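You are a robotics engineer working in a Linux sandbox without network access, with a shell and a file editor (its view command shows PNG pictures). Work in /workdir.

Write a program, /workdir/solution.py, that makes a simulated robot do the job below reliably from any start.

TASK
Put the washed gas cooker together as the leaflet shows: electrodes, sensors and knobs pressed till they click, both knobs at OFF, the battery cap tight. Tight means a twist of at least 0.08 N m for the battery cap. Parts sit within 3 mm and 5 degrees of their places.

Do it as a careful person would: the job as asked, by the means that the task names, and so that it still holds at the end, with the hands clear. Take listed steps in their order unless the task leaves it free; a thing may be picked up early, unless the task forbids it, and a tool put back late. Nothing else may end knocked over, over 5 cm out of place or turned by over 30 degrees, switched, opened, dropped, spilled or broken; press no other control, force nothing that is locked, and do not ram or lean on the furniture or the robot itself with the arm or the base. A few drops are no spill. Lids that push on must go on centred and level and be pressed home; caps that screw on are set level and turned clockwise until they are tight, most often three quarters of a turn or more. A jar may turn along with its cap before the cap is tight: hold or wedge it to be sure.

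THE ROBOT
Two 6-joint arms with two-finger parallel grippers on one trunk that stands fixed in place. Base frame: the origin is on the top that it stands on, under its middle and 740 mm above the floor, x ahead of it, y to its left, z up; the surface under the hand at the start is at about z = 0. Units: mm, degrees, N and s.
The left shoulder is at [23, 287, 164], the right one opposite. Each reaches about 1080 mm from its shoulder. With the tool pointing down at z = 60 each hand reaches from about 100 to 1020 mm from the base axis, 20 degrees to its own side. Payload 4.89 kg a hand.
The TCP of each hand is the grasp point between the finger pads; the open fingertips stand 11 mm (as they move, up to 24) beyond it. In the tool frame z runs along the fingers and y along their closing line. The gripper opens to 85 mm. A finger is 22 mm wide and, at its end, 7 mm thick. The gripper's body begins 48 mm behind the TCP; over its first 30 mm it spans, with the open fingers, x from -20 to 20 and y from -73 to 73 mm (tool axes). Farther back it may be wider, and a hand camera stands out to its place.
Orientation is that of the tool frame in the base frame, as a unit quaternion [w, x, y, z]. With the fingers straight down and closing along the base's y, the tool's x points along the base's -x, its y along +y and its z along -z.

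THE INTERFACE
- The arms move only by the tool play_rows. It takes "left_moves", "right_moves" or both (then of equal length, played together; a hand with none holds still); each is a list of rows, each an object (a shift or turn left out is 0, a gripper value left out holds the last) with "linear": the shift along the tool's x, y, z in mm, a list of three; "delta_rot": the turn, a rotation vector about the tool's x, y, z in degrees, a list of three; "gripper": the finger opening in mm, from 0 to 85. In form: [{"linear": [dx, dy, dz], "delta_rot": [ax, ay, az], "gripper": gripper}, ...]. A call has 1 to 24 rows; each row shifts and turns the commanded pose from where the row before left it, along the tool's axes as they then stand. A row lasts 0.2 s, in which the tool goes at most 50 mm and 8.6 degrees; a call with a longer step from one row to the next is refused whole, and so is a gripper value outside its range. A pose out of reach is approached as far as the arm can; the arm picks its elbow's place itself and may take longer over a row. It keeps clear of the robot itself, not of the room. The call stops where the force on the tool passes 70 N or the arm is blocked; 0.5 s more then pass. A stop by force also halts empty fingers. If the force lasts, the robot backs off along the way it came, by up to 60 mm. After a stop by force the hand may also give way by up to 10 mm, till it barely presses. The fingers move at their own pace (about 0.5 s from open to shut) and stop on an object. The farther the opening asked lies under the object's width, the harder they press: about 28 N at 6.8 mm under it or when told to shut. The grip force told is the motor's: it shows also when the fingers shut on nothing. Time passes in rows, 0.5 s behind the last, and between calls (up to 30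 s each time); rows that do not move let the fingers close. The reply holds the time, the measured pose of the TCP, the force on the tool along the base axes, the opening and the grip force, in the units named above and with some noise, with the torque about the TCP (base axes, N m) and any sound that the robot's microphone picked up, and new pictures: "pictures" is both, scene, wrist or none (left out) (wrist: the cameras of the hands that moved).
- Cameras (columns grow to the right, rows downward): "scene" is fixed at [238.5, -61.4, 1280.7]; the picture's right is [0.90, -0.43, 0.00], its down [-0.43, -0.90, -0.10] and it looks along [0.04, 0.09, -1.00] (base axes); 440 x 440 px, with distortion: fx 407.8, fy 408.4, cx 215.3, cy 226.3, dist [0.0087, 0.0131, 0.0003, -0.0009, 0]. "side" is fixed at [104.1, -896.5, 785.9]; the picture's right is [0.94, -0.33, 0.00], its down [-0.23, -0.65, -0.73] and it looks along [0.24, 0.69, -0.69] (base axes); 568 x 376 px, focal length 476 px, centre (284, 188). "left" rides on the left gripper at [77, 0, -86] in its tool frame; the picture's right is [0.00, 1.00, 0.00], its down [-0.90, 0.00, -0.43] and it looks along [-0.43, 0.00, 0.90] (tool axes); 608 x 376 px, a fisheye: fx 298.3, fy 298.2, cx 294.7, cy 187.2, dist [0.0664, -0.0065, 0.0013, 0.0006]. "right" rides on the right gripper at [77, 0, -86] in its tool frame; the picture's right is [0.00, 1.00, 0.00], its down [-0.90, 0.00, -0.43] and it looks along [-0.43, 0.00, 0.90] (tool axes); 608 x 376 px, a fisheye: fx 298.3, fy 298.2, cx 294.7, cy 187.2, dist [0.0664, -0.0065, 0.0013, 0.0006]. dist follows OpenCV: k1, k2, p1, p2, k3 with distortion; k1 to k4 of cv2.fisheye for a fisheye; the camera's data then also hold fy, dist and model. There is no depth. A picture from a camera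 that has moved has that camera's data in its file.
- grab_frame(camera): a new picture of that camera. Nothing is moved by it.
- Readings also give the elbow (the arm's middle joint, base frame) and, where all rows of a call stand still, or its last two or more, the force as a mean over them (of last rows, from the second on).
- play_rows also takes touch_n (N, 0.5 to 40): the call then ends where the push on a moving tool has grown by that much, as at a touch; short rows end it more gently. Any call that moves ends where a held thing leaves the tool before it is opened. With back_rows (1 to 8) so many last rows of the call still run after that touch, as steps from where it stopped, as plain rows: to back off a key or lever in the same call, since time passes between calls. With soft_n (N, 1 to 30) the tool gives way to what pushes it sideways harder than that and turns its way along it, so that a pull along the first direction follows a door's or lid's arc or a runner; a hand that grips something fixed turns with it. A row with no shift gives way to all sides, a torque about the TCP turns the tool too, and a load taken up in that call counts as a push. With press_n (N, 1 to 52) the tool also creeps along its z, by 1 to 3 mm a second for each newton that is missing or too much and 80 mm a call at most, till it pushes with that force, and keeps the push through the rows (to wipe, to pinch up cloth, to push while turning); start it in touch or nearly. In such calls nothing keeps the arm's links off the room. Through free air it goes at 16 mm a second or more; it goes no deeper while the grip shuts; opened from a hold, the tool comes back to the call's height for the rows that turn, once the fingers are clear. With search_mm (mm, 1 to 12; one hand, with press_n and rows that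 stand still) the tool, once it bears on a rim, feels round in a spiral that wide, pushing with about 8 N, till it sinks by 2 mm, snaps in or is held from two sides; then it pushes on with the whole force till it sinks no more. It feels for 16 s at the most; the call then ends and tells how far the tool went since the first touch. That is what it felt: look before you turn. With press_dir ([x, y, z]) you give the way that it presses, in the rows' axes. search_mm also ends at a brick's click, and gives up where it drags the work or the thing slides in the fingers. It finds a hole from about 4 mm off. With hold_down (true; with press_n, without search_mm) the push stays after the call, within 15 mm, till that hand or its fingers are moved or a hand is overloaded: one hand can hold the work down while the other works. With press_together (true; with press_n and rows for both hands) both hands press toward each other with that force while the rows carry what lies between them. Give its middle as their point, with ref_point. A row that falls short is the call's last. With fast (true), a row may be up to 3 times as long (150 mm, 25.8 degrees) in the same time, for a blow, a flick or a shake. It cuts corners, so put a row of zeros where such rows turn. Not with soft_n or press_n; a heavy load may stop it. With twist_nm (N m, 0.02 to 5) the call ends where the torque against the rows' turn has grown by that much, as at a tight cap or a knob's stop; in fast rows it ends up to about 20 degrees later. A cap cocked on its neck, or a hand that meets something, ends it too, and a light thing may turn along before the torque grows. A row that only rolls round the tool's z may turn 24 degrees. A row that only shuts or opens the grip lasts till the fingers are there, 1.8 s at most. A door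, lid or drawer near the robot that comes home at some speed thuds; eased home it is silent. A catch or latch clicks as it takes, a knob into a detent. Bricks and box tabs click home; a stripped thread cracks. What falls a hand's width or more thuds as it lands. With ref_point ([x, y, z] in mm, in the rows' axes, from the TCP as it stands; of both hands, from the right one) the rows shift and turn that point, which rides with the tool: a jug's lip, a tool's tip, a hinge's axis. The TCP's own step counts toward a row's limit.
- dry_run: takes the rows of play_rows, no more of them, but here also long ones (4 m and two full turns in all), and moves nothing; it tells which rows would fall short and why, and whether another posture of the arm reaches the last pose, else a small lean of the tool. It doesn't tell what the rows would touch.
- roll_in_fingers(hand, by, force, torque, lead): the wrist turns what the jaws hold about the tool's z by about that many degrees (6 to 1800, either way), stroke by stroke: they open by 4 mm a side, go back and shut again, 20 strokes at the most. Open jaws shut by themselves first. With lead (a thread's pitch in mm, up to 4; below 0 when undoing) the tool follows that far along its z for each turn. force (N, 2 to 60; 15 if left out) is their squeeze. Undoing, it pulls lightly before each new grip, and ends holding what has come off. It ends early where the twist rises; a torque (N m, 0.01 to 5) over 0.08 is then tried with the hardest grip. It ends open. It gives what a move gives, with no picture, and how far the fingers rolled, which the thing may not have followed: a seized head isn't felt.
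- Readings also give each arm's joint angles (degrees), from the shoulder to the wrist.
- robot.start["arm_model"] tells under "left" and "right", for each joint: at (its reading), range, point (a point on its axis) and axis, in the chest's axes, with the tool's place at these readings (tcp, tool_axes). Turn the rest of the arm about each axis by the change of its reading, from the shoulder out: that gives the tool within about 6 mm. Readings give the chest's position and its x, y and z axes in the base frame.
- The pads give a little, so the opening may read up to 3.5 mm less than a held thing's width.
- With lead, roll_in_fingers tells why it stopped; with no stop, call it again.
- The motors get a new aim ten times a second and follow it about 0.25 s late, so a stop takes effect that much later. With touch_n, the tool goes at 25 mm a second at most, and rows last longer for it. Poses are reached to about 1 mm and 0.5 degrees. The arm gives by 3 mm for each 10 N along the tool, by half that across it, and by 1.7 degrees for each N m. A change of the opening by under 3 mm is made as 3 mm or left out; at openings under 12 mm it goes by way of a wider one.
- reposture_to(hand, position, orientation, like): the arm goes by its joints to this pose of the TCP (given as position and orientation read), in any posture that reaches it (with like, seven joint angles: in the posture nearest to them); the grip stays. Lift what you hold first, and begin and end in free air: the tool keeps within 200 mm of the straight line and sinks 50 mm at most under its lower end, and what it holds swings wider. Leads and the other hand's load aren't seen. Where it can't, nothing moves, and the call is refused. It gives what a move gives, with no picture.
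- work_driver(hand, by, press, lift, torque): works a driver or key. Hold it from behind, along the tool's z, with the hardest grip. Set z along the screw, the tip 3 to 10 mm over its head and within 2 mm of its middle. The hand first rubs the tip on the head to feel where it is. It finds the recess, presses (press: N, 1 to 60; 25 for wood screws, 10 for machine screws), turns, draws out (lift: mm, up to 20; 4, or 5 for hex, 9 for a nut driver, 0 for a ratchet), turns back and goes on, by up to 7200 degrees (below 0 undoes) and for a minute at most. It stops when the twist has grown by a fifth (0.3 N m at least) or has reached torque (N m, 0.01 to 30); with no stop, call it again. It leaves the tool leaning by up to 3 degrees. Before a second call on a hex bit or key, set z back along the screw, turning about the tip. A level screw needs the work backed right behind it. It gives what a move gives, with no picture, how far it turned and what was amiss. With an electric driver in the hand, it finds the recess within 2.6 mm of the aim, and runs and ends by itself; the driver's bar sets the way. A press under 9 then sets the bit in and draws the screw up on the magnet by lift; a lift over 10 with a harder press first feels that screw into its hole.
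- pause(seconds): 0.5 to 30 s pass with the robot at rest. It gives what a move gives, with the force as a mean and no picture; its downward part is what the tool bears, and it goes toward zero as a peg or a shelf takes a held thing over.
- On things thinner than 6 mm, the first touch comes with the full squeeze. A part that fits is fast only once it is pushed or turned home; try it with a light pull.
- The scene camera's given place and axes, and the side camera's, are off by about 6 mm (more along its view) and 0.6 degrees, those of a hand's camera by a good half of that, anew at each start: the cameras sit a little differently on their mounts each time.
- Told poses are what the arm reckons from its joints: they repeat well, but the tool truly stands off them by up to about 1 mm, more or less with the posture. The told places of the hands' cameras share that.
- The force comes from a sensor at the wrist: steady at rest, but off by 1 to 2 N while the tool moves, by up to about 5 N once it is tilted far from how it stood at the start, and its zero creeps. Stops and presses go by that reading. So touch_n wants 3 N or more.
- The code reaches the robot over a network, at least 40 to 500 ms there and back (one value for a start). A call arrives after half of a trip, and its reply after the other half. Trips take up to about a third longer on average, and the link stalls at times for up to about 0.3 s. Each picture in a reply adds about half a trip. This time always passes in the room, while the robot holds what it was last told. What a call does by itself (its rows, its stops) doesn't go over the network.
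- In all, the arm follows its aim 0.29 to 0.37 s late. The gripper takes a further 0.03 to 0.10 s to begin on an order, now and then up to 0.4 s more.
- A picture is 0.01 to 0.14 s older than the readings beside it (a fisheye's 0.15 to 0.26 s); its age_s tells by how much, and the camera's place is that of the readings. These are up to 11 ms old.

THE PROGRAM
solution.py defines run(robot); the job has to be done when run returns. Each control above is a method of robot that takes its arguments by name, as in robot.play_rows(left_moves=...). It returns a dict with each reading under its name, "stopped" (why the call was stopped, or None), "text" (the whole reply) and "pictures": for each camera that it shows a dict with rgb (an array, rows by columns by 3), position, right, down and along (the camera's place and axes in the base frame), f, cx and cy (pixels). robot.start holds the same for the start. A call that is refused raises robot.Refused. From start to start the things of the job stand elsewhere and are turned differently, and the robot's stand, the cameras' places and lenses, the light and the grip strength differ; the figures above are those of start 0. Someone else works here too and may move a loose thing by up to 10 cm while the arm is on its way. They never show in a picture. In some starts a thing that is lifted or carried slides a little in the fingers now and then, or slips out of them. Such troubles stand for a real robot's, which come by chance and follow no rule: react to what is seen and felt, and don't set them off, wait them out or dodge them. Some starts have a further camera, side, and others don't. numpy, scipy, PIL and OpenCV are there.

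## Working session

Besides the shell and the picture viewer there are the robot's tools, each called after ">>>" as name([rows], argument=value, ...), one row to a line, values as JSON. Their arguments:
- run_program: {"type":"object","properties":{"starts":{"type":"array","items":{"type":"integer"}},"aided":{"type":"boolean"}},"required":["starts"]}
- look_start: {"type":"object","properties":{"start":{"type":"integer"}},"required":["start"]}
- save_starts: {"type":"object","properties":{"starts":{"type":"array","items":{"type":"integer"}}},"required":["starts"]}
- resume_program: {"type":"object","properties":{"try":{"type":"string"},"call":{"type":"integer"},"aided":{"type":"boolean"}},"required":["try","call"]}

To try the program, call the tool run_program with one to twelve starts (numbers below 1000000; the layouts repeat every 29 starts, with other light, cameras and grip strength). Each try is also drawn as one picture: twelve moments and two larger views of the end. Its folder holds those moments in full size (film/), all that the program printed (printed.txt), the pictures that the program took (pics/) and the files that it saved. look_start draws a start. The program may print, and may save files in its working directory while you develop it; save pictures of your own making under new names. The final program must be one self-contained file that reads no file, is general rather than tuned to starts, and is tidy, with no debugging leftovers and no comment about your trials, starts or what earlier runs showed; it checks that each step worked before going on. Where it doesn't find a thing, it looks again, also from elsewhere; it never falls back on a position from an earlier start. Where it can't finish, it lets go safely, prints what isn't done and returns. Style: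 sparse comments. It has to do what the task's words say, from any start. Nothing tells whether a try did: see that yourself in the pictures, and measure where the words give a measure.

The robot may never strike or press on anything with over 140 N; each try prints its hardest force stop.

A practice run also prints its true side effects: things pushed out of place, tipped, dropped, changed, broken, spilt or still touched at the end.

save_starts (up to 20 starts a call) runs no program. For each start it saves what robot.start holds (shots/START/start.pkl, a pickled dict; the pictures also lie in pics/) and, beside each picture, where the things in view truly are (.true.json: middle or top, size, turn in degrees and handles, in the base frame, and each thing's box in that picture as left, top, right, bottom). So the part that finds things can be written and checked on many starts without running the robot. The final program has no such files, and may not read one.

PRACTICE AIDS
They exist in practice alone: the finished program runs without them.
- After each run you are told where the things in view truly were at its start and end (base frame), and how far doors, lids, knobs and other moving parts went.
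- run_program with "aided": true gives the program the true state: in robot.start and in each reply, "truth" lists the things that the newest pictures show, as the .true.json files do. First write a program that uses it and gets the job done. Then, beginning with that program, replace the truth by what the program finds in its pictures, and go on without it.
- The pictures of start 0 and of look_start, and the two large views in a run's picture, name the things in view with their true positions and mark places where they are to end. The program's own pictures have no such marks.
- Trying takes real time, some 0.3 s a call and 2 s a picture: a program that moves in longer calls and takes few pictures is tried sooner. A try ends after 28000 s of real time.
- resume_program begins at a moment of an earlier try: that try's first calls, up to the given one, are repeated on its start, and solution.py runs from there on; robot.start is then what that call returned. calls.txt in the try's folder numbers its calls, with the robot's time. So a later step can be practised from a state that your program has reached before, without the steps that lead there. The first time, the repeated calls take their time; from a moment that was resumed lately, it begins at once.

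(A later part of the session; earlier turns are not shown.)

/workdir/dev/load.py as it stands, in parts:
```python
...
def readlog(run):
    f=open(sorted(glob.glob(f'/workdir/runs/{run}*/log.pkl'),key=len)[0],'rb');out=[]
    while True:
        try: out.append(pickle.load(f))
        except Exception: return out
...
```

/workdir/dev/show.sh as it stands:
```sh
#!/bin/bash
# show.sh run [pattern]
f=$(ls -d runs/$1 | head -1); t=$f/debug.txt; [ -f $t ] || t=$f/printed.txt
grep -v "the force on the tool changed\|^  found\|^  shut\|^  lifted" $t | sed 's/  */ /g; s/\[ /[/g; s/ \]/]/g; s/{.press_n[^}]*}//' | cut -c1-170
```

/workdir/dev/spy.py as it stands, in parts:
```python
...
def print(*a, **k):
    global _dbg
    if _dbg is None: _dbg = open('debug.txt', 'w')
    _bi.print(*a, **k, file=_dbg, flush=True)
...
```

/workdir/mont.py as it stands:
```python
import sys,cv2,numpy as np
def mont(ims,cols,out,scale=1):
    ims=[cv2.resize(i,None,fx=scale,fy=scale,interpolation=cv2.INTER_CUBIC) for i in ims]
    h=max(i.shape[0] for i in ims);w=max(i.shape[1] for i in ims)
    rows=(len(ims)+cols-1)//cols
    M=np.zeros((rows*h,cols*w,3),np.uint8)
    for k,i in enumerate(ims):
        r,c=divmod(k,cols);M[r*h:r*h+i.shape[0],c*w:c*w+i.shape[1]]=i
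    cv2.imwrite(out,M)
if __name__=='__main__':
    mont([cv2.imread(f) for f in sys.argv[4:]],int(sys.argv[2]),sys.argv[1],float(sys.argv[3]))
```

```bash
cd /workdir && cat dev/load.py dev/t18.py dev/t24.py dev/t26.py dev/t28.py; ls runs data; df -h /workdir | tail -1
```

```text
import glob,pickle,json,sys,os,cv2,numpy as np
sys.path.insert(0,'/workdir')
from mont import mont
for _f in sorted(glob.glob('/workdir/src/*.py')): exec(compile(open(_f).read(),_f,'exec'))
def pk(f): return pickle.load(open(f,'rb'))
def bgr(a): return np.ascontiguousarray(a[...,::-1])
def tool_of(rd,h):
    M=np.eye(4);M[:3,:3]=Rotation.from_quat(np.roll(rd[h+'_orientation'],-1)).as_matrix();M[:3,3]=rd[h+'_position'];return M
def oldview(l,mount=np.zeros(6)):
    v=View(l[2],mount,tool_of(l[3],l[1]));v.hide_fingers(l[3][l[1]+'_width']);return v
def overlay(v,T,E,scale=3,half=None,centre=None,g=0.8,mask=False):
    uv=v.project(apply(T,E[:,:3]))
    im=v.rgb.copy()
    if mask: im[v.free==0]=im[v.free==0]*.6+[0,0,90]
    c=np.round(uv.mean(0) if centre is None else v.project(np.array(centre,float))).astype(int)
    if half:
        hx,hy=half if isinstance(half,tuple) else (half,half)
        im=cv2.copyMakeBorder(im,400,400,400,400,0);c=np.clip(c,0,[607,375]);im=im[c[1]+400-hy:c[1]+400+hy,c[0]+400-hx:c[0]+400+hx];uv=uv-c+[hx,hy]
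    im=(255*(im/max(1,im.max()))**g).astype(np.uint8)
    im=cv2.resize(bgr(im),None,fx=scale,fy=scale,interpolation=cv2.INTER_CUBIC)
    for p in uv: cv2.circle(im,tuple(np.round(((p+.5)*scale-.5)*8).astype(int).clip(-30000,30000)),8,(0,255,0),-1,cv2.LINE_AA,3)
    return cv2.rotate(im,cv2.ROTATE_180)
def freefit(views,model,P,names,spans=(5,3,2,1.5,1.5,1.5),mount=None):
    # model(P,eye_world)->world edges ; fit the named dims
    x=np.array([P[n] for n in names],float)
    def px(x):
        Q=dict(P);Q.update(zip(names,x));out=[]
        for v in views:
            if mount: v.remount(np.array([Q[mount+str(i)] for i in range(6)]))
            out.append(model(Q,v.eye))
        return out
    for span in spans:
        sh=px(x);f=[seek_edges(v,s[:,:3],s[:,3:],span) for v,s in zip(views,sh)]
        uv,n,off,w0,seen=(np.concatenate(a) for a in zip(*f))
        J=[]
        for d in np.eye(len(x))*.02:
            s2=px(x+d);J.append(((np.vstack([v.project(s[:,:3]) for v,s in zip(views,s2)])-uv)*n).sum(1)/.02)
        J=np.clip(np.array(J).T,-30,30);st=np.zeros(len(x))
        for sc in (1,.5,.3,.3):
            w=w0/(1+((off-J@st)/(sc*span))**2)**2
            st=np.linalg.solve(J.T*w@J+np.eye(len(x))*.3,J.T*w@off)
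        x=x+st
    px(x);P.update(zip(names,x));r=off-J@st
    print('met',round((w0*(abs(r)<1)).sum()/seen.sum(),2),'rms',round(np.sqrt((w*r*r).sum()/w.sum()),2),' '.join(f'{n}={P[n]:.2f}' for n in names))
def place(T,E): return np.hstack([apply(T,E[:,:3]),E[:,3:]@T[:3,:3].T])
def circ(r,z,c=(0,0),n=40): return circle(r,z,c,n)
def cont(rims,eye,c=(0,0),n=40,hole=False):
    circles=np.array([circle(r,z,c,n) for r,z in rims]);sight=circles[...,:3]-eye
    reach=(sight/-sight[...,2:]*np.cross(circles[...,3:],Z)).sum(-1)
    return circles[np.argmin(reach,0) if hole else np.argmax(reach,0),np.arange(n)]
def seg(a,b,n): 
    a,b=np.array(a,float),np.array(b,float);return np.hstack([a+np.outer((np.arange(n)+.5)/n,b-a),np.tile((b-a)/norm(b-a),(n,1))])
def readlog(run):
    f=open(sorted(glob.glob(f'/workdir/runs/{run}*/log.pkl'),key=len)[0],'rb');out=[]
    while True:
        try: out.append(pickle.load(f))
        except Exception: return out
class FakeRobot:
    def __init__(s,start): s.start=start
def logviews(L,mounts=None):
    rdg=dict(L[0][2]);fr=FakeRobot(L[0][2]);H={s:Hand(fr,s,rdg) for s in('left','right')};H['left'].other,H['right'].other=H['right'],H['left']
    out=[]
    for n,(name,kw,r,tag) in enumerate(L):
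        H['left'].note(r)
        for c in r.get('pictures',{}):
            if c in H:
                if mounts: H[c].mount=mounts[c]
                v=H[c].view(r);v.side=c;v.n=n;v.tag=tag;v.width=H[c].width;out.append(v)
    return out
def unproj(v,uv,z):
    from scipy.optimize import least_squares
    g=v.eye+v.pose[:3,2]*(z-v.eye[2])/v.pose[2,2]
    return least_squares(lambda p:v.project(np.array([*p,z]))-uv,g[:2]).x
def why(job,hand,T,w,thing,landing=True):
    q=hand.arm.joints(T)
    if q is None: return 'no ik'
    room=job.room(hand,thing,True);tb=hand_balls(w);near,far,hb=hand.arm.balls(q,tb)
    c=[room.clearance(hb[:,i:i+1],landing)[0] for i in range(len(tb))];i=int(np.argmin(c))
    links=np.concatenate([near,far],1);links[...,3]+=8
    own=np.concatenate([near[:,:8],hand.arm.column[None]],1)
    return f'q={q.round()} hand {c[i]:.1f} ball {tb[i].round()} at {hb[0,i,:3].round(1)} links {room.clearance(links)[0]:.0f} own {ball_gap(hb,own)[0]-22:.0f} {ball_gap(far[:,5:],own)[0]-20:.0f} {ball_gap(hb[:,1:4],far[:,:9])[0]-12:.0f}'
def truth_of(s):
    out={}
    for f in sorted(glob.glob(f'/workdir/shots/{s%29}/**/*.true.json',recursive=True)):
        d=json.load(open(f));d=d if isinstance(d,list) else d.get('things',d)
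        for t in d: out[(t['name'],tuple(t['centre']))]=t
    return list(out.values())
def true_cooker(s):
    t=[t for t in truth_of(s) if 'cooker' in t['name']][0]
    return upright(*t['centre'][:2],61.4,wrap(t['yaw']+90,180))@shift(x=-7.7)
def startviews(st):
    rdg=dict(st);fr=FakeRobot(st);H={s:Hand(fr,s,rdg) for s in('left','right')};H['left'].other,H['right'].other=H['right'],H['left']
    vs=[H[s].view(st) for s in H]
    for c in('scene','side'):
        if c in st['pictures']:
            v=View(st['pictures'][c]);v.hide_balls(np.vstack([h.balls() for h in H.values()]+[MAST]));vs.append(v)
    return vs
def survey_data(run):
    d=glob.glob(f'/workdir/runs/{run}')[0];L=readlog(run);st=pk(d+'/state.pkl')
    V=logviews(L,{s:st[s][1] for s in st});C=[st[s][0] for s in st][-1]
    return [v for v in V if v.n>0],C
def data(s):
    C,D=pk(f'/workdir/data/{s}.pkl');V=[]
    for d in D:
        v=View.__new__(View);v.__dict__.update(d);v.rgb=v.rgb.astype(np.float32);V.append(v)
    return C,V
def datasets(): return sorted(int(os.path.basename(f)[:-4]) for f in glob.glob('/workdir/data/*.pkl'))
KINDS={k.name:k for k in {s.kind for s in seats()}}
def kind_of(n): return KINDS.get({'ignition battery':'battery','white spark electrode':'spark electrode','copper flame sensor':'flame sensor'}.get(n,n))
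def mosaic(C,V,pitch=1.0,low=None,high=None,z=3):
    ch=Chart(low or (0,C[1,3]-620),high or (780,C[1,3]+620),pitch);best=np.zeros(ch.xy.shape[:2]);im=np.zeros(best.shape+(3,))
    for v in V:
        v=v.without(apply(C,BODY));rgb,free=ch.picture(v,z);q=free*1000./norm(ch.points(5)-v.eye);q[q<1000/520]=0
        m=q>best;im[m]=rgb[m];best[m]=q[m]
    return ch,bgr(im.astype(np.uint8))
def offline_bench(s,C):
    b=Bench(FakeRobot(pk(f'/workdir/shots/{s%29}/start.pkl')));b.cooker=C
    for h in b.hands: h.calibrated=True
    return b
import re
def textof(run):
    d=glob.glob(f'/workdir/runs/{run}')[0];return open(d+'/debug.txt' if os.path.exists(d+'/debug.txt') else d+'/printed.txt').read()
def mounts_of(run):
    M={'left':np.zeros(6),'right':np.zeros(6)}
    for l in textof(run).split('\n'):
        if l.startswith('calibrated'): M[l.split()[1]]=np.array(re.findall(r'\[([^\]]*)\]',l)[1].split(),float)
    return M
def grid(ims,n,f='/tmp/a.png'):
    ims=list(ims)
    while len(ims)%n: ims.append(ims[0]*0)
    cv2.imwrite(f,np.vstack([np.hstack(ims[i:i+n]) for i in range(0,len(ims),n)]))
def label(im,t): cv2.putText(im,t,(5,18),0,.55,(0,255,0),2);return im
KINDS['rack']=RACK
def bench_from_log(run):
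    tx=textof(run).split('\n');s=int(run.split('start')[1]);C=true_cooker(s);b=offline_bench(s,C)
    for l in tx:
        if l.startswith('=='): break
        if l.startswith('  found'):
            k=KINDS[l[8:l.index('[')].strip()];m=np.array(re.findall(r'\[([^\]]*)\]',l)[0].split(),float);a=float(l.split(']')[1].split()[0])
            T=upright(*m,a)@shift(-k.shape.height/2)@LYING if isinstance(k,Rod) and m[2]<15 else upright(*m[:2],round(m[2]-k.shape.height/2)*(isinstance(k,Rod)),a)
            b.add(Thing(k,T))
    return b
def why(b,hand,T,w,thing,landing=True):
    q=hand.arm.joints(T)
    if q is None: return 'no ik'
    room=b.room(hand,thing,True);tb=hand_balls(w);near,far,hb=hand.arm.balls(q,tb)
    c=[room.clearance(hb[:,i:i+1],landing)[0] if tb[i,3]>0 or i%4==0 else 99 for i in range(len(tb))];i=int(np.argmin(c))
    links=np.concatenate([near,far],1);links[:,2:,3]+=8;links[:,:4,2]+=90
    own=np.concatenate([near[:,:8],hand.arm.column[None]],1)
    return f'q={q.round()} hand {c[i]:.1f} ball {tb[i].round()} at {hb[0,i,:3].round(1)} links {room.clearance(links)[0]:.0f} own {ball_gap(hb,own)[0]-22:.0f} {ball_gap(far[:,5:],own)[0]-20:.0f} {ball_gap(hb[:,1:4],far[:,:9])[0]-12:.0f}'
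def best_why(b,thing,holds,poses,n=3):
    for hand in b.hands:
        room=b.room(hand,thing,True);rows=[]
        for h in holds:
            for P in poses:
                q=hand.arm.joints(P@h.pose)
                if q is not None: rows.append((arm_clearance(hand.arm,q[None],np.vstack([hand_balls(h.width),hand_balls(h.opening)[4:]]),room,True)[0],h,P))
        for c,h,P in sorted(rows,key=lambda r:-r[0])[:n]: print('  ',hand.side,round(c,1),'cost',round(h.cost,1),why(b,hand,P@h.pose,h.opening,thing))
def states_of(run):
    f=open(glob.glob(f'/workdir/runs/{run}')[0]+'/states.pkl','rb');out=[]
    while True:
        try: out.append(pickle.load(f))
        except Exception: return out
def recalibrate(run,L=None):
    # mounts for logs, with the present camera model
    d=glob.glob(f'/workdir/runs/{run}')[0]
    if os.path.exists(d+'/mounts.pkl'): return pk(d+'/mounts.pkl')
    V=[v for v in logviews(L or readlog(run)) if v.n>0];C=states_of(run)[0][3]['cooker'];M={}
    for s in('left','right'):
        vs=[v for v in V if v.side==s][:3]
        def prepare(x):
            for v in vs: v.remount(x[4:])
        x,met,seen=fit(vs,cooker_edges,lambda x:C@upright(*x[:4]),np.zeros(10),(5,5,.4,2,3,3,4,.4,.4,.4),(10,8,6,4,3,2,2,1.5),prepare)
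        M[s]=x[4:];print(s,x.round(2),round(met,2))
    pickle.dump(M,open(d+'/mounts.pkl','wb'));return M
def hold_from_log(kind,line,lying):
    cost=float(line.split(']')[1].split()[0]);rv=np.array(re.findall(r'\[([^\]]*)\]',line)[1].split(),float)
    z=frame(rotvec=rv)[:3,:3]
    hs=kind.holds(Thing(kind,LYING if lying else shift()))
    hs=[h for h in hs if abs(h.cost-cost)<.06]
    return hs[0] if lying else min(hs,key=lambda h:norm(h.pose[2,:3]-z[2]))
def inhand_views(run):
    L=readlog(run);V={v.n:v for v in logviews(L,recalibrate(run,L))};tx=textof(run).split('\n');out=[]
    for l in tx:
        if l.startswith('=='): n0=int(l.split('#')[1].split()[0]);kind=KINDS[' '.join(l.split('#')[0].split()[2:-1])];first=True
        if l.startswith('  plan'): pl=l
        if l.startswith('  in hand') and first:
            first=False;m=np.array(re.findall(r'\[([^\]]*)\]',pl)[0].split(),float)
            h=hold_from_log(kind,pl,isinstance(kind,Rod) and m[2]<12)
            v=V[sorted(k for k in V if k>n0 and abs(V[k].width-h.width)<2.5)[0]];out.append((kind,h,v))
    return out
def bench_at(run,k=-1):
    n,t,i,st=states_of(run)[k];L0=pickle.load(open(glob.glob(f'/workdir/runs/{run}')[0]+'/log.pkl','rb'))
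    b=Bench(FakeRobot(L0[2]));b.cooker,b.span=st['cooker'],st['span']
    b.things=[Thing(KINDS[a],*r) for a,*r in st['things']]
    for s,j in zip(b.seats,st['seats']): s.thing=None if j is None else b.things[j]
    for h,r in zip(b.hands,st['hands']): h.mount,h.calibrated=r[:2]
    return b,b.seats[i]
exec(open('/workdir/dev/load.py').read())
import time,io,contextlib
for s in map(int,sys.argv[1:]):
    C,V=data(s);t0=time.time();b=offline_bench(s,C);sc=Scout(b)
    buf=io.StringIO()
    with contextlib.redirect_stdout(buf): sc.identify(V,sc.table_cells())
    tr=truth_of(s);bad=[]
    for t in tr:
        k=kind_of(t['name'])
        if k and not any(th.kind is k and norm(th.middle[:2]-t['centre'][:2])<5 for th in b.things): bad.append((t['name'],t['centre']))
    print(s,round(time.time()-t0),'unmatched',bad)
    print('\n'.join(l for l in buf.getvalue().split('\n') if any(w in l for w in('sensor','electr','missing','battery ['))))
    pickle.dump([(t.kind.name,t.pose) for t in b.things],open(f'data/things{s}.pk','wb'))
import sys; sys.path.insert(0,'/workdir/dev')
from load import *
for run in sys.argv[1:]:
    print(run)
    for kind,h,v in inhand_views(run):
        T=v.tool@inverse(h.pose)
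        slid,ms,_=refine([v],kind.edges,T,(.5,.5,4,0,0,0),(10,7,5,3,2,1.5))
        firm,mf,_=refine([v],kind.edges,T,(.8,.8,.5,0,0,2*(kind is PAN_SUPPORT)))
        print(f'{v.n} {v.side[0]} {kind.name[-10:]}',(inverse(T)@firm)[:3,3].round(1),round(mf,2),(inverse(T)@slid)[:3,3].round(1),round(ms,2))
import sys; sys.path.insert(0,'/workdir/dev')
from load import *
for run in sys.argv[1:]:
    b,seat=bench_at(run);print(run,b.cooker[:3,3].round(),b.span)
    for t in b.loose:
        if t.kind is seat.kind:
            print(t.kind.name,t.middle.round(),round(t.score,2));best_why(b,t,t.kind.holds(t),t.turned(),2)
            print([(o.kind.name,o.middle.round()) for o in b.loose if norm(o.middle-t.middle)<200 and o is not t])
import sys; sys.path.insert(0,'/workdir/dev')
from load import *
run=sys.argv[1];p=np.array(sys.argv[2].split(','),float);n0=int(sys.argv[3])
V=[v for v in logviews(readlog(run),recalibrate(run)) if v.n>=n0 and v.shows(p[None])[0]]
V=sorted(V,key=lambda v:norm(v.eye-p))[:6]
if os.path.exists('/tmp/a.png'): os.remove('/tmp/a.png')
grid([label(overlay(v,frame(p),np.zeros((1,3)),2.5,(80,60)),str(v.n)) for v in V],3)
data:
0.pkl
1.pkl
10.pkl
11.pkl
12.pkl
13.pkl
2.pkl
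20.pkl
3.pkl
4.pkl
5.pkl
6.pkl
7.pkl
8.pkl
9.pkl
things0.pk
things1.pk
things10.pk
things11.pk
things12.pk
things13.pk
things2.pk
things20.pk
things3.pk
things4.pk
things5.pk
things6.pk
things7.pk
things8.pk
things9.pk

runs:
003_start0
004_start0
005_start0
006_start0
007_start0
008_start0
009_start0
010_start0
011_start0
012_start0
013_start0
014_start0
014_start20
014_start8
014_start9
015_start1
015_start10
015_start11
015_start12
015_start13
015_start2
015_start3
015_start4
015_start5
015_start6
015_start7
015_start9
016_start1
016_start2
016_start3
016_start4
016_start5
016_start6
017_start1
017_start2
017_start3
017_start4
017_start5
017_start6
/dev/vda        252G  4.1G   78G   6% /
```

```bash
cd /workdir && ls runs/017_start1 runs/017_start1/film | head -40; dev/show.sh 017_start1 | head -120
```

```text
runs/017_start1:
calls.txt
debug.txt
film
film.png
log.pkl
mounts.pkl
pics
printed.txt
solution.py
states.pkl

runs/017_start1/film:
00_0s.png
01_32s.png
02_73s.png
03_102s.png
04_166s.png
05_236s.png
06_299s.png
07_421s.png
08_525s.png
09_647s.png
10_941s.png
11_994s.png
calibrated left [431.3 10.6 61.5] [1.15 -0.72 -4.71 -0.23 0.01 -0.08] 0.73 0.82
calibrated right [431.7 9.8 61.5] [0.57 1.45 -3.76 -0.33 -0.09 0.] 0.68 0.84
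 missing [] 20
== 0 flame sensor 0 # 31 121.3
 plan direct left [177. -8. 4.] 1.7 9 [153. 65. -34.] 16.1 [492. 91. 68.]
 look [166.2 -21.2 4.4] [1. 2.1] 0.51 [1.03 0.46] False
 at [-0.1 0.5 0.7] [-0.6 -0.2 -0.8]
 in hand [-0.4 -0.3 -0.5] 0.55 slid [0.1 0.6 -4.7] 0.75 8.8
 cooker [0.1 1.1 -0.2] [0.01 0.01 -0.4] 0.75 0.7
 down [-0.1 0.3 5.3] [-0.6 0. -3.3] 8.8 False
 #49 play_rows  stopped in row 8 (left hand): it sank and bears again, or is held from two sides; the commanded pose is now th {'the left tool went since the first touch'
 pressed [-1.9 -3.4 -3.2] [-2.1 -0.2 -1.9] 8.8 True
 cooker [0.4 1.1 -0.2] [0.03 0.01 -0.4] 0.77 0.79
 seated [0.5 0.5 -0.4] [3.1 -2.5 -0.] 0.75 1.0
== 1 flame sensor 0 # 51 202.7
 plan shift left [250. -123. 4.] 0.0 9 [76. 163. -0.] 32.0 [464. -262. 4.]
 look [239.5 -109.4 4.4] [1.5 4.] 0.62 [1.04 0.62] False
 at [-0.2 0.2 0.6] [0.1 -0.8 0.9]
 set down [-0.7 -0. -0.1] [0.2 -0.4 0.7] 8.8
== 1 flame sensor 1 # 63 229.7
 plan direct right [450. -270. 4.] 1.7 9 [-40. 150. 9.] 14.3 [504. -110. 68.]
 look [462.2 -262.3 4.4] [2.1 0.4] 0.57 [0.99 0.72] False
 at [0.2 -0.2 0.8] [-0.4 -0.6 0.2]
 in hand [0.6 0.6 0.9] 0.65 slid [-0.2 0.5 1.7] 0.6 8.8
 cooker [0.6 -0.6 0.8] [0.11 -0.06 -0.13] 0.73 0.7
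 down [0.1 0.2 8.3] [-2.4 1.5 2.8] 8.8 False
 #79 play_rows  stopped in row 8 (right hand): it sank and bears again, or is held from two sides; the commanded pose is now t {'the right tool went since the first touch
 pressed [-0.6 1.1 1.2] [-2.7 1.3 2.8] 8.8 True
 cooker [0.5 -0.9 0.8] [0.11 -0.08 -0.17] 0.73 0.84
 seated [-1.2 -2.5 -1.2] [-3.3 3.8 -0.] 0.6 1.0
== 2 spark electrode 0 # 81 274.2
 plan shift right [110. 58. 4.] 4.5 9 [91. -140. 12.] 33.6 [186. 130. 4.]
 look [112.2 72.9 4.4] [1. 0.5] 0.78 [1.61 0.76] False
 at [-0.2 -0.2 1.6] [1. 0.7 0.3]
 set down [-0.3 0.4 -0.1] [0.1 1.8 1.2] 8.8
== 2 spark electrode 1 # 93 303.8
 plan direct left [170. 130. 4.] 3.3 9 [0. 160. -0.] 16.2 [488. 145. 68.]
 look [187.7 131.5 4.4] [2. 1.5] 0.65 [1.18 0.56] False
== 2 spark electrode 2 # 95 314.2
 plan shift left [171. 132. 4.] 0.0 9 [2. 180. -0.] 26.0 [484. 282. 4.]
 look [187.6 131.7 4.4] [0.2 0.3] 0.75 [1.3 0.5] False
 at [0.8 0.2 0.6] [0. -0.5 0.9]
 set down [0.9 -0.7 0.1] [0.7 -0.1 1.4] 8.8
== 2 spark electrode 3 # 107 338.2
 plan direct left [470. 290. 4.] 1.7 9 [40. 150. -9.] 10.3 [488. 145. 68.]
 look [485.3 282.4 4.4] [1.4 0.] 0.76 [1.26 0.6] False
 at [-0.3 0.2 1.1] [0.6 -0.2 0.5]
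 in hand [-0.3 -0.7 -0.4] 0.26 slid [0.2 0.1 -5.2] 0.52 8.8
 cooker [0.1 1.1 -0.2] [0.01 0.01 -0.33] 0.77 0.72
 down [-0.3 0.9 6.4] [0.2 0.3 -1.7] 8.8 False
 #119 play_rows  stopped in row 8 (left hand): it sank and bears again, or is held from two sides; the commanded pose is now th {'the left tool went since the first touch
 pressed [-0.2 -4.5 -2.6] [-1.2 0. -1.3] 8.8 True
 cooker [0.3 1. -0.2] [0.01 0.02 -0.36] 0.78 0.85
 seated [0.1 1.2 0.2] [3.8 -0.3 0.] 0.59 1.0
== 3 spark electrode 0 # 121 371.3
 plan shift left [242. 144. 4.] 5.0 33 [18. 179. -0.] 32.1 [142. 56. 4.]
 look [237.7 128.8 4.4] [1.2 0.] 0.69 [1.18 0.55] False
 at [-0.8 -0.3 1.4] [-0.4 -0.6 0.8]
 set down [0.5 0.4 0.] [0.4 0. 1.1] 32.8
== 3 spark electrode 1 # 134 398.6
 plan direct left [150. 70. 4.] 1.7 9 [143. 82. -32.] 11.9 [500. -65. 68.]
 look [140. 59.2 4.4] [4.1 1.3] 0.8 [1.04 0.67] False
== 3 spark electrode 2 # 135 401.0
 plan direct left [148. 74. 4.] 3.3 9 [144. 86. -25.] 32.2 [500. -65. 68.]
 look [140. 59.1 4.4] [0.1 0.2] 0.75 [1.06 0.77] False
 at [0.6 0.5 0.5] [0.1 -0.4 0.2]
 in hand [-1.3 0.6 -1.7] 0.5 slid [0.1 0.5 -3.4] 0.58 8.8
 cooker [0. 1.4 0.1] [-0.01 -0. -0.31] 0.72 0.28
 down [-0.3 -0.5 6.8] [-0.3 -0.5 -3.1] 8.8 False
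 #148 play_rows  stopped in row 8 (left hand): it sank and bears again, or is held from two sides; the commanded pose is now th {'the left tool went since the first touch
 pressed [-2. -4.6 -1.6] [-0.9 0.5 -2.3] 8.8 True
 cooker [0.1 1.3 -0.2] [0.01 -0.01 -0.36] 0.74 0.4
 seated [0.4 1.6 -0.6] [2.5 -0.6 0.] 0.61 1.0
== 4 large spill ring 0 # 150 440.7
 plan direct left [371. 372. 7.] 0 5 [60. -144. -54.] 25.0 [463. 116. 61.]
 look [370.8 373.2 -0.] [1.3 0.] 0.64 False
 at [-0.6 0.3 0.] [-0.1 -1. 1.]
 in hand [2.1 -0.7 0.1] 0.67 slid [-1.4 -1.4 -0.9] 0.67 5.2
 cooker [0. 0.3 -0.2] [0.02 0. 0.02] 0.65 0.35
 down [0.5 -0.5 -0.8] [1. -0.4 1.7] 5.2 False
 pressed [0.4 -0.5 -0.7] [1.3 -1.3 3.2] 5.2 False
 cooker [-0.5 0.9 -0.1] [0.04 0.01 -0.44] 0.68 0.34
 seated [0.2 -0.1 0.9] [-0.4 -1.7 -0.] 0.7 0.96
== 5 small spill ring 0 # 162 467.6
 plan direct left [361. -355. 7.] 1 5 [-60. -144. 54.] 26.3 [480. -90. 61.]
 look [361.5 -354.9 -0.] [0.4 0.] 0.65 False
 at [-0.5 -0.2 -0.] [-0.5 0. -1.9]
 in hand [-1.3 0.2 0.4] 0.53 slid [0.9 -0.2 -1.3] 0.62 4.8
 cooker [-0.3 0.9 -0.5] [-0. -0.02 -0.31] 0.64 0.35
 down [1.2 -0.6 0.6] [-0.3 -0.2 -1.7] 4.8 False
 pressed [1.1 -0.7 0.8] [0.7 0.4 5.2] 4.8 False
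 cooker [-0.2 1.4 -0.1] [0.01 0. -0.44] 0.6 0.38
 seated [0.5 -0.3 0.] [-2. -1.1 0.] 0.58 0.94
== 6 large burner head 0 # 174 493.0
 plan direct right [178. -373. 10.] 10.5 58 [36. -134. 14.] 29.8 [463. 116. 67.]
 look [178.4 -374.3 0.] [0.9 0.] 0.73 False
 at [0.2 -0.3 -0.2] [2.5 2.4 0.7]
 in hand [1.6 -0.2 -0.1] 0.89 slid [-0.9 -0.7 1.4] 0.89 57.6
 cooker [0.8 -1.1 -0.2] [-0.04 -0.01 -0.05] 0.66 0.24
 down [0.2 0.2 1.6] [1. -2.9 -1.1] 57.6 False
 pressed [0.2 0.3 1.5] [0.6 -3.6 5.6] 57.6 False
 cooker [0.7 -0.2 0.2] [-0.06 0.01 -0.04] 0.62 0.43
 seated [0.9 -1.1 0.1] [-3.2 -1.2 -0.] 0.6 1.0
== 7 small burner head 0 # 188 527.0
 plan direct left [222. 442. 10.] 10.5 44 [-54. -129. -21.] 30.0 [480. -90. 67.]
 look [222.6 442.3 0.] [0.7 0.] 0.86 False
 at [0.4 0.5 -0.5] [-0.1 -0.6 0.8]
 in hand [-0.8 -0.8 -1.3] 0.6 slid [-0.1 -0.7 10.2] 0.58 43.6
 cooker [-0.7 0.3 -0.2] [0.02 -0.01 -0.45] 0.7 0.26
 down [0.2 -0. 1.4] [0.8 0.6 0.9] 43.6 False
 pressed [0.3 -0.1 1.3] [0.9 1.8 7.] 43.6 False
 cooker [-0.1 0.3 -0.1] [0.04 0.01 -0.21] 0.68 0.4
 seated [-0.5 0.6 1.1] [0.1 1.2 -0.] 0.68 1.0
== 8 large flame ring 0 # 202 560.9
 plan direct left [530. 528. 6.] 5.5 58 [-61. 147. 12.] 16.0 [463. 116. 82.]
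 look [529.6 528.2 0.] [0.3 0.] 0.57 False
 at [-0.3 -0.4 -0.1] [0.2 -0.6 0.8]
 in hand [1.9 0.7 -1.2] 0.62 slid [-1.7 -0.8 0.2] 0.63 58.4
 cooker [-0.1 0.7 -0.1] [0.03 0.01 -0.44] 0.68 0.37
 down [0.8 -0.3 1.3] [-0.2 -0.2 -0.1] 58.4 False
```

View /workdir/start0/pics/000_side.png

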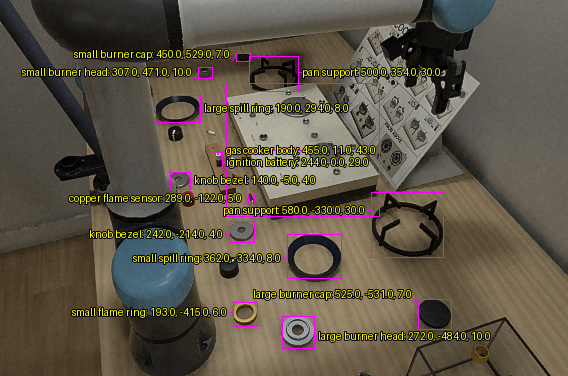

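```bash
cd /workdir && cat > dev/t29.py <<'E'
import sys; sys.path.insert(0,'/workdir/dev')
from load import *
for run in sys.argv[1:]:
    L=readlog(run)
    for n,(name,kw,r,tag) in enumerate(L):
        if r.get('stopped') and 'left the' in r['stopped']:
            s='left' if 'left_moves' in kw else 'right'
            print(run,n,tag,len(kw[s+'_moves']),r['stopped'],r.get('heard'),r[s+'_width'],L[n-1][2][s+'_position'],r[s+'_position'],r['time_s']-L[n-1][2]['time_s'])
            print('   next',L[n+1][2].get('heard'),L[n+1][2][s+'_width'])
E
python3 dev/t29.py 017_start3 017_start6 017_start4 017_start2 016_start3 016_start6 2>&1 | cut -c1-420; dev/show.sh 017_start2 | head -40
```

```text
017_start3 87 2 spark electrode 3 stopped in row 3 (left hand): the held thing left the tool; the commanded pose is now the measured one None 0.0 [179.8, 75.7, 34.2] [179.8, 75.6, 76.7] 1.7999999999999545
   next None 18.0
017_start3 171 4 large spill ring 22 stopped in row 15 (left hand): the held thing left the tool; the commanded pose is now the measured one None 0.0 [393.9, 303.5, 77.7] [431.4, 139.7, 138.7] 4.0
   next None 85.2
017_start6 366 5 small spill ring 14 stopped in row 9 (left hand): the held thing left the tool; the commanded pose is now the measured one thud 0.0 [282.8, -437.0, 77.4] [461.8, -248.7, 145.7] 2.5
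   next None 85.2
017_start6 462 10 large burner cap 21 stopped in row 19 (right hand): the held thing left the tool; the commanded pose is now the measured one None 0.0 [427.6, -581.0, 75.8] [479.9, 1.5, 157.8] 4.5
   next None 85.2
017_start4 123 4 large spill ring 10 stopped in row 5 (right hand): the held thing left the tool; the commanded pose is now the measured one None 0.0 [512.2, 40.2, 90.6] [510.9, 39.4, 115.7] 1.5
   next None 0.0
017_start2 157 1 flame sensor 5 stopped in row 4 (left hand): the held thing left the tool; the commanded pose is now the measured one None 0.0 [521.8, 46.5, 101.1] [519.1, 50.3, 140.5] 1.2000000000000455
   next None 85.1
calibrated left [449.9 194.4 61.5] [0.8 -0.15 0.67 0.31 -0.15 -0.06] 0.68 0.81
calibrated right [448.9 193.6 61.5] [-0. -0.76 2.93 0.13 0.28 0.13] 0.71 0.82
 missing [] 19
== 0 flame sensor 0 # 33 131.7
 plan direct left [217. 59. 4.] 1.7 9 [116. 112. -26.] 15.0 [514. 271. 68.]
 look [215.7 42.6 4.4] [0.3 2.] 0.63 [1.08 0.67] False
 at [0.5 -0.4 0.1] [-0.4 -0.7 -0.6]
 in hand [-0.1 0.4 -0.1] 0.23 slid [0.1 -0.6 -4.5] 0.5 8.9
 cooker [0.9 1.3 -0.1] [-0.01 0.04 0.27] 0.7 0.65
 down [-0.5 -0.7 -1.1] [-0.9 -2.1 -0.9] 8.9 False
 #46 play_rows  None {'heard': 'snap'}
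 pressed [-0.1 -0.7 -10.7] [-1.9 -2.9 13.5] 8.9 True
 cooker [1. 1.2 0.] [-0.03 0.08 0.24] 0.71 0.8
 seated [1.2 2.6 -0.6] [7.3 -2.9 0.] 0.63 1.0
== 1 flame sensor 0 # 48 200.1
 plan shift left [142. 247. 4.] 7.5 9 [-31. -147. -8.] 32.9 [184. 45. 4.]
 look [158.5 245.1 4.4] [0.9 1.1] 0.76 [0.77 0.47] False
 at [-1.2 0.5 -0.1] [0.1 0.1 1.8]
 set down [0.3 -0.7 0.3] [-0.2 0. 1.7] 8.9
== 1 flame sensor 1 # 61 230.4
 plan direct left [170. 54. 4.] 1.7 9 [40. 150. -9.] 11.5 [515. 70. 68.]
 look [184.3 45.7 4.4] [0.3 0.2] 0.71 [1.42 0.64] False
 at [0.8 -0.2 0.1] [-0.6 -0.9 -0.2]
 in hand [0.2 0.8 0.2] 0.48 slid [-0.1 1.8 0.1] 0.65 8.9
 cooker [0.7 0. -0.2] [0.05 -0.03 0.28] 0.74 0.69
 down [0.1 0.5 2.3] [-0.5 -0.8 3.1] 8.9 False
 pressed [0.2 0.7 -4.5] [-0.8 -2.3 16.9] 8.9 False
 again [0.5 -1.1 -12.7] [0.9 -5.3 34.5] 8.9 False
 again [0.2 -1.6 -15.9] [-1. -6.8 34.9] 8.9 False
 in hand [0.1 0.3 0.1] 0.57 slid [0. -2.1 3.8] 0.39 8.9
 cooker [0.9 0.4 -0.5] [0.05 -0.03 0.3] 0.75 0.7
 down [0.3 0. -4.2] [-0.7 -0.6 1.7] 8.9 False
 pressed [0.3 -1.9 -15.4] [1.3 -5.7 23.5] 8.9 False
 again [0.2 -2.1 -18.7] [0.7 -4.3 33.9] 8.9 False
 again [-0.1 -3.4 -22.2] [0.9 -8.2 33.8] 8.5 False
 in hand [0. 0.1 0.] 0.51 slid [0.2 -0.1 -5.7] 0.58 8.5
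 cooker [0.7 0.2 -0.4] [0.03 -0.02 0.29] 0.74 0.69
 down [-0.2 -0.2 -4.4] [-0.6 -0.5 2.] 8.5 False
 pressed [0.9 -2.5 -27.4] [3.6 -9.1 10.1] 8.1 False
 again [0.4 -1.3 -30.2] [-0.4 -3.1 31.6] 8.9 False
```

```bash
cd /workdir && dev/show.sh 017_start1 | sed -n '/== 14/,$p'; grep -h "rolled" runs/01[3-6]*/debug.txt runs/01[0-6]*/printed.txt 2>/dev/null | cut -c1-220 | head -20
```

```text
== 14 knob bezel 0 # 281 720.4
 plan direct left [23. 177. 4.] 5.5 53 [-80. -139. -16.] 13.5 [340. 106. 61.]
 look [23.2 177.8 0.] [0.6 0.] 0.87 False
 at [0. -0.4 -0.4] [0.3 -0.1 0.5]
 in hand [-0.8 1.5 -1.6] 0.76 slid [2.9 -1.2 -1.7] 0.61 53.2
 cooker [0. 0.9 0.3] [-0.01 0.01 -0.44] 0.77 0.16
 down [0. -0.6 1.3] [-0.1 -0.3 0.6] 53.2 False
 pressed [0. -0.6 1.3] [-0.9 0.2 3.8] 53.2 False
 cooker [-0.2 1.2 0.1] [-0.01 0.01 -0.39] 0.77 0.21
 seated [-0.3 -0.5 -0.9] [0.9 2.8 0.] 0.84 1.0
== 15 knob bezel 0 # 293 744.7
 plan direct right [34. -138. 4.] 0.0 53 [-90. 156. 0.] 14.4 [358. -100. 61.]
 look [34.3 -139.6 0.] [1.9 0.] 0.67 False
 at [0.1 0.4 0.3] [-0.1 0.5 0.3]
 in hand [0.7 0.9 -0.5] 0.79 slid [-1.1 -0.2 0.7] 0.79 53.6
 cooker [-1.3 0.5 0.7] [0.02 0.01 -0.06] 0.92 0.08
 down [-0.2 -0.2 0.3] [-0.1 0.6 1.] 53.6 False
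 pressed [-0.1 -0. 0.2] [-1. -0.6 5.7] 53.6 False
 cooker [-1.2 0.6 0.5] [0.01 0. -0.07] 0.83 0.12
 seated [-0.2 -0.1 1.4] [-0.5 -0.4 -0.] 0.68 1.0
== 16 battery 0 # 306 773.4
 plan direct right [138. -17. 25.] 0.0 14 [-90. 156. 0.] 7.5 [349. 3. 32.]
 look [138.1 -18.4 0.] [1.6 0.] 0.81 False
 at [-0.2 0.3 0.6] [-0.2 0.5 0.4]
 in hand [0.4 0.5 0.1] 0.69 slid [-0.8 0.6 -0.6] 0.52 13.6
 cooker [-0.5 0.1 -0.6] [0. -0. -0.09] 0.76 0.17
 down [0.1 -0.3 0.7] [-0.8 1.2 1.3] 13.6 False
 pressed [0.2 -0.2 0.7] [-1.8 0.3 5.8] 13.6 False
 cooker [-0.6 0.1 -0.3] [0. 0. -0.11] 0.73 0.15
 seated [2.2 0.3 0.9] [0.9 -2.6 -0.] 0.72 1.0
== 17 gas knob 0 # 320 797.4
 plan direct right [232. -226. 12.] 15.0 38 [22. -167. 2.] 23.9 [340. 106. 71.]
 line 0.99
 look [230.8 -227. 0.] [1.5 81.7] 0.63 False
== 17 gas knob 1 # 321 800.7
 plan direct right [231. -227. 12.] 15.0 38 [113. -127. 12.] 23.4 [340. 106. 71.]
 line 0.99
 look [231.5 -228.3 0.] [1.4 0.3] 0.63 False
 at [0.2 0.2 0.3] [0.6 1.2 -0.4]
 in hand [-0.3 0.3 -0.3] 0.5 slid [0. -2.1 1.7] 0.56 38.0
 cooker [0.7 0.9 0.3] [0. 0. -0.08] 0.82 0.1
 down [-0.2 -0.1 10.8] [-0.8 1.6 0.6] 38.0 False
 pressed [0.1 -0.5 0.6] [-4.1 -5.4 19.9] 38.0 False
 #336 play_rows  None {'heard': 'snap'}
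 again [-0.2 -0.9 -7.3] [-7.7 -7.4 31.4] 38.4 True
 cooker [0.6 1.1 0.2] [0.01 0. -0.07] 0.78 0.13
 seated [0.9 0.1 0.4] [1.4 -2.5 -0.5] 0.85 1.0
== 18 gas knob 0 # 338 832.3
 plan direct left [229. 258. 12.] 15.0 38 [-0. -168. -0.] 27.9 [358. -100. 71.]
 line 0.96
 look [229.9 258.7 -0.] [1.3 107.] 0.66 False
== 18 gas knob 1 # 340 842.1
 plan direct left [230. 259. 12.] 15.0 38 [-82. -148. -9.] 23.4 [358. -100. 71.]
 line 1.0
 look [229.1 260.4 0.] [1.9 2.2] 0.57 False
 at [-0.1 0.2 -0.1] [-0.2 -0.2 0.5]
 in hand [-0.4 0.3 -0.2] 0.49 slid [-0.9 -0.8 3.9] 0.63 38.0
 cooker [-0.2 1.2 0.9] [0.04 0.01 -0.43] 0.86 0.1
 down [-0.5 -1.2 11.] [-2.6 -2.6 0.5] 38.0 False
 #350 play_rows  None {'heard': 'snap'}
 pressed [-1.7 -1.9 -0.5] [-8.6 -4.3 15.4] 38.0 True
 cooker [-0.1 1.1 0.6] [0.05 0.01 -0.46] 0.82 0.13
 seated [1.3 0.4 2.] [1.2 -2.6 4.9] 0.93 1.0
== 19 battery cap 0 # 352 865.2
 plan direct right [124. -157. 12.] 0.0 28 [-69. 166. 0.] 17.7 [349. 3. 61.]
 look [123.4 -157.6 0.] [0.9 0.] 0.86 False
 at [0.6 -0.3 -0.5] [-0.4 0.1 0.2]
 in hand [0. 1.1 -0.4] 0.77 slid [-0.9 0.5 0.7] 0.77 28.4
 cooker [-0.3 0.4 0.] [0.03 0.01 -0.1] 0.76 0.12
 down [-0.2 0. 5.5] [0.2 0.5 0.5] 28.4 False
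 pressed [-0.2 0. 5.5] [-0.6 -0.3 3.2] 28.4 False
 #365 roll_in_fingers {'hand': 'right', 'by': 720, 'force': 15, 'torque': 0.18, 'lead': 1.5} None {'fingers rolled': 720.0, 'strokes': 6}
 rolled 95.9 720.0 None
 #366 roll_in_fingers {'hand': 'right', 'by': 720, 'force': 15, 'torque': 0.18, 'lead': 1.5} the twist at the wrist rose to the torque asked for {'fingers rolled': 360.0,
 rolled 94.9 360.0 the twist at the wrist rose to the torque asked for
 #367 roll_in_fingers {'hand': 'right', 'by': 720, 'force': 15, 'torque': 0.18, 'lead': 1.5} the twist at the wrist rose to the torque asked for {'fingers rolled': 1.0, '
 rolled 95.2 1.0 the twist at the wrist rose to the torque asked for
 cooker [-0.5 0.5 0.4] [0.01 -0.01 -0.05] 0.82 0.13
 seated [-0.2 0.3 1.] [1.3 -1. -0.] 0.82 1.0
END 370 994.2 1576 61
   #30 roll_in_fingers {'hand': 'right', 'by': 720, 'force': 15, 'torque': 0.12, 'lead': 2} the twist at the wrist rose to the torque asked for {'fingers rolled': 15.0, 'strokes': 2}
fingers rolled: 15.0
  rolled [-0.   0.5  6.3] [-0.2 -0.2 -0.1] [ 40.    9.8 123.6 146.1  89.7  19.1]
   #26 roll_in_fingers {'hand': 'right', 'by': 720, 'force': 15, 'torque': 0.12, 'lead': 2} None {'fingers rolled': 720.0, 'strokes': 6}
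fingers rolled: 720.0
  rolled [ 0.1 -0.1  1.6] [-0.6 -0.1  0.5] [ 39.5  12.9 115.5 129.9  88.6  -4.3]
   #28 roll_in_fingers {'hand': 'right', 'by': 720, 'force': 15, 'torque': 0.12, 'lead': 2} the twist at the wrist rose to the torque asked for {'fingers rolled': 342.0, 'strokes': 5}
fingers rolled: 342.0
  rolled [ 0.1 -0.1  1.9] [-0.3 -0.8 -0.5] [3.970e+01 1.290e+01 1.155e+02 1.300e+02 8.900e+01 1.000e-01]
   #3 roll_in_fingers {'hand': 'right', 'by': 360, 'force': 15, 'torque': 0.12, 'lead': 1.5} the twist at the wrist rose to the torque asked for {'fingers rolled': 1.0, 'strokes': 2}
   #4 roll_in_fingers {'hand': 'right', 'by': 360, 'force': 15, 'torque': 0.16, 'lead': 1.5} the twist at the wrist rose to the torque asked for {'fingers rolled': 1.0, 'strokes': 2}
   #5 roll_in_fingers {'hand': 'right', 'by': 360, 'force': 15, 'torque': 0.2, 'lead': 1.5} the twist at the wrist rose to the torque asked for {'fingers rolled': 1.0, 'strokes': 2}
   #6 roll_in_fingers {'hand': 'right', 'by': 360, 'force': 15, 'torque': 0.3, 'lead': 1.5} the twist at the wrist rose to the torque asked for {'fingers rolled': 7.0, 'strokes': 2}
   #7 roll_in_fingers {'hand': 'right', 'by': 360, 'force': 15, 'torque': 0.45, 'lead': 1.5} the twist at the wrist rose to the torque asked for {'fingers rolled': 240.0, 'strokes': 6}
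   #323 roll_in_fingers {'hand': 'right', 'by': 720, 'force': 15, 'torque': 0.18, 'lead': 1.5} None {'fingers rolled': 720.0, 'strokes': 6}
  rolled [-0.6 -0.1  3.8] 720.0 None
   #324 roll_in_fingers {'hand': 'right', 'by': 720, 'force': 15, 'torque': 0.18, 'lead': 1.5} the twist at the wrist rose to the torque asked for {'fingers rolled': 366.0, 'strokes': 5}
  rolled [-0.4  0.1  2.8] 366.0 the twist at the wrist rose to the torque asked for
   #325 roll_in_fingers {'hand': 'right', 'by': 720, 'force': 15, 'torque': 0.18, 'lead': 1.5} the twist at the wrist rose to the torque asked for {'fingers rolled': 1.0, 'strokes': 2}
  rolled [-0.4  0.1  3. ] 1.0 the twist at the wrist rose to the torque asked for
```

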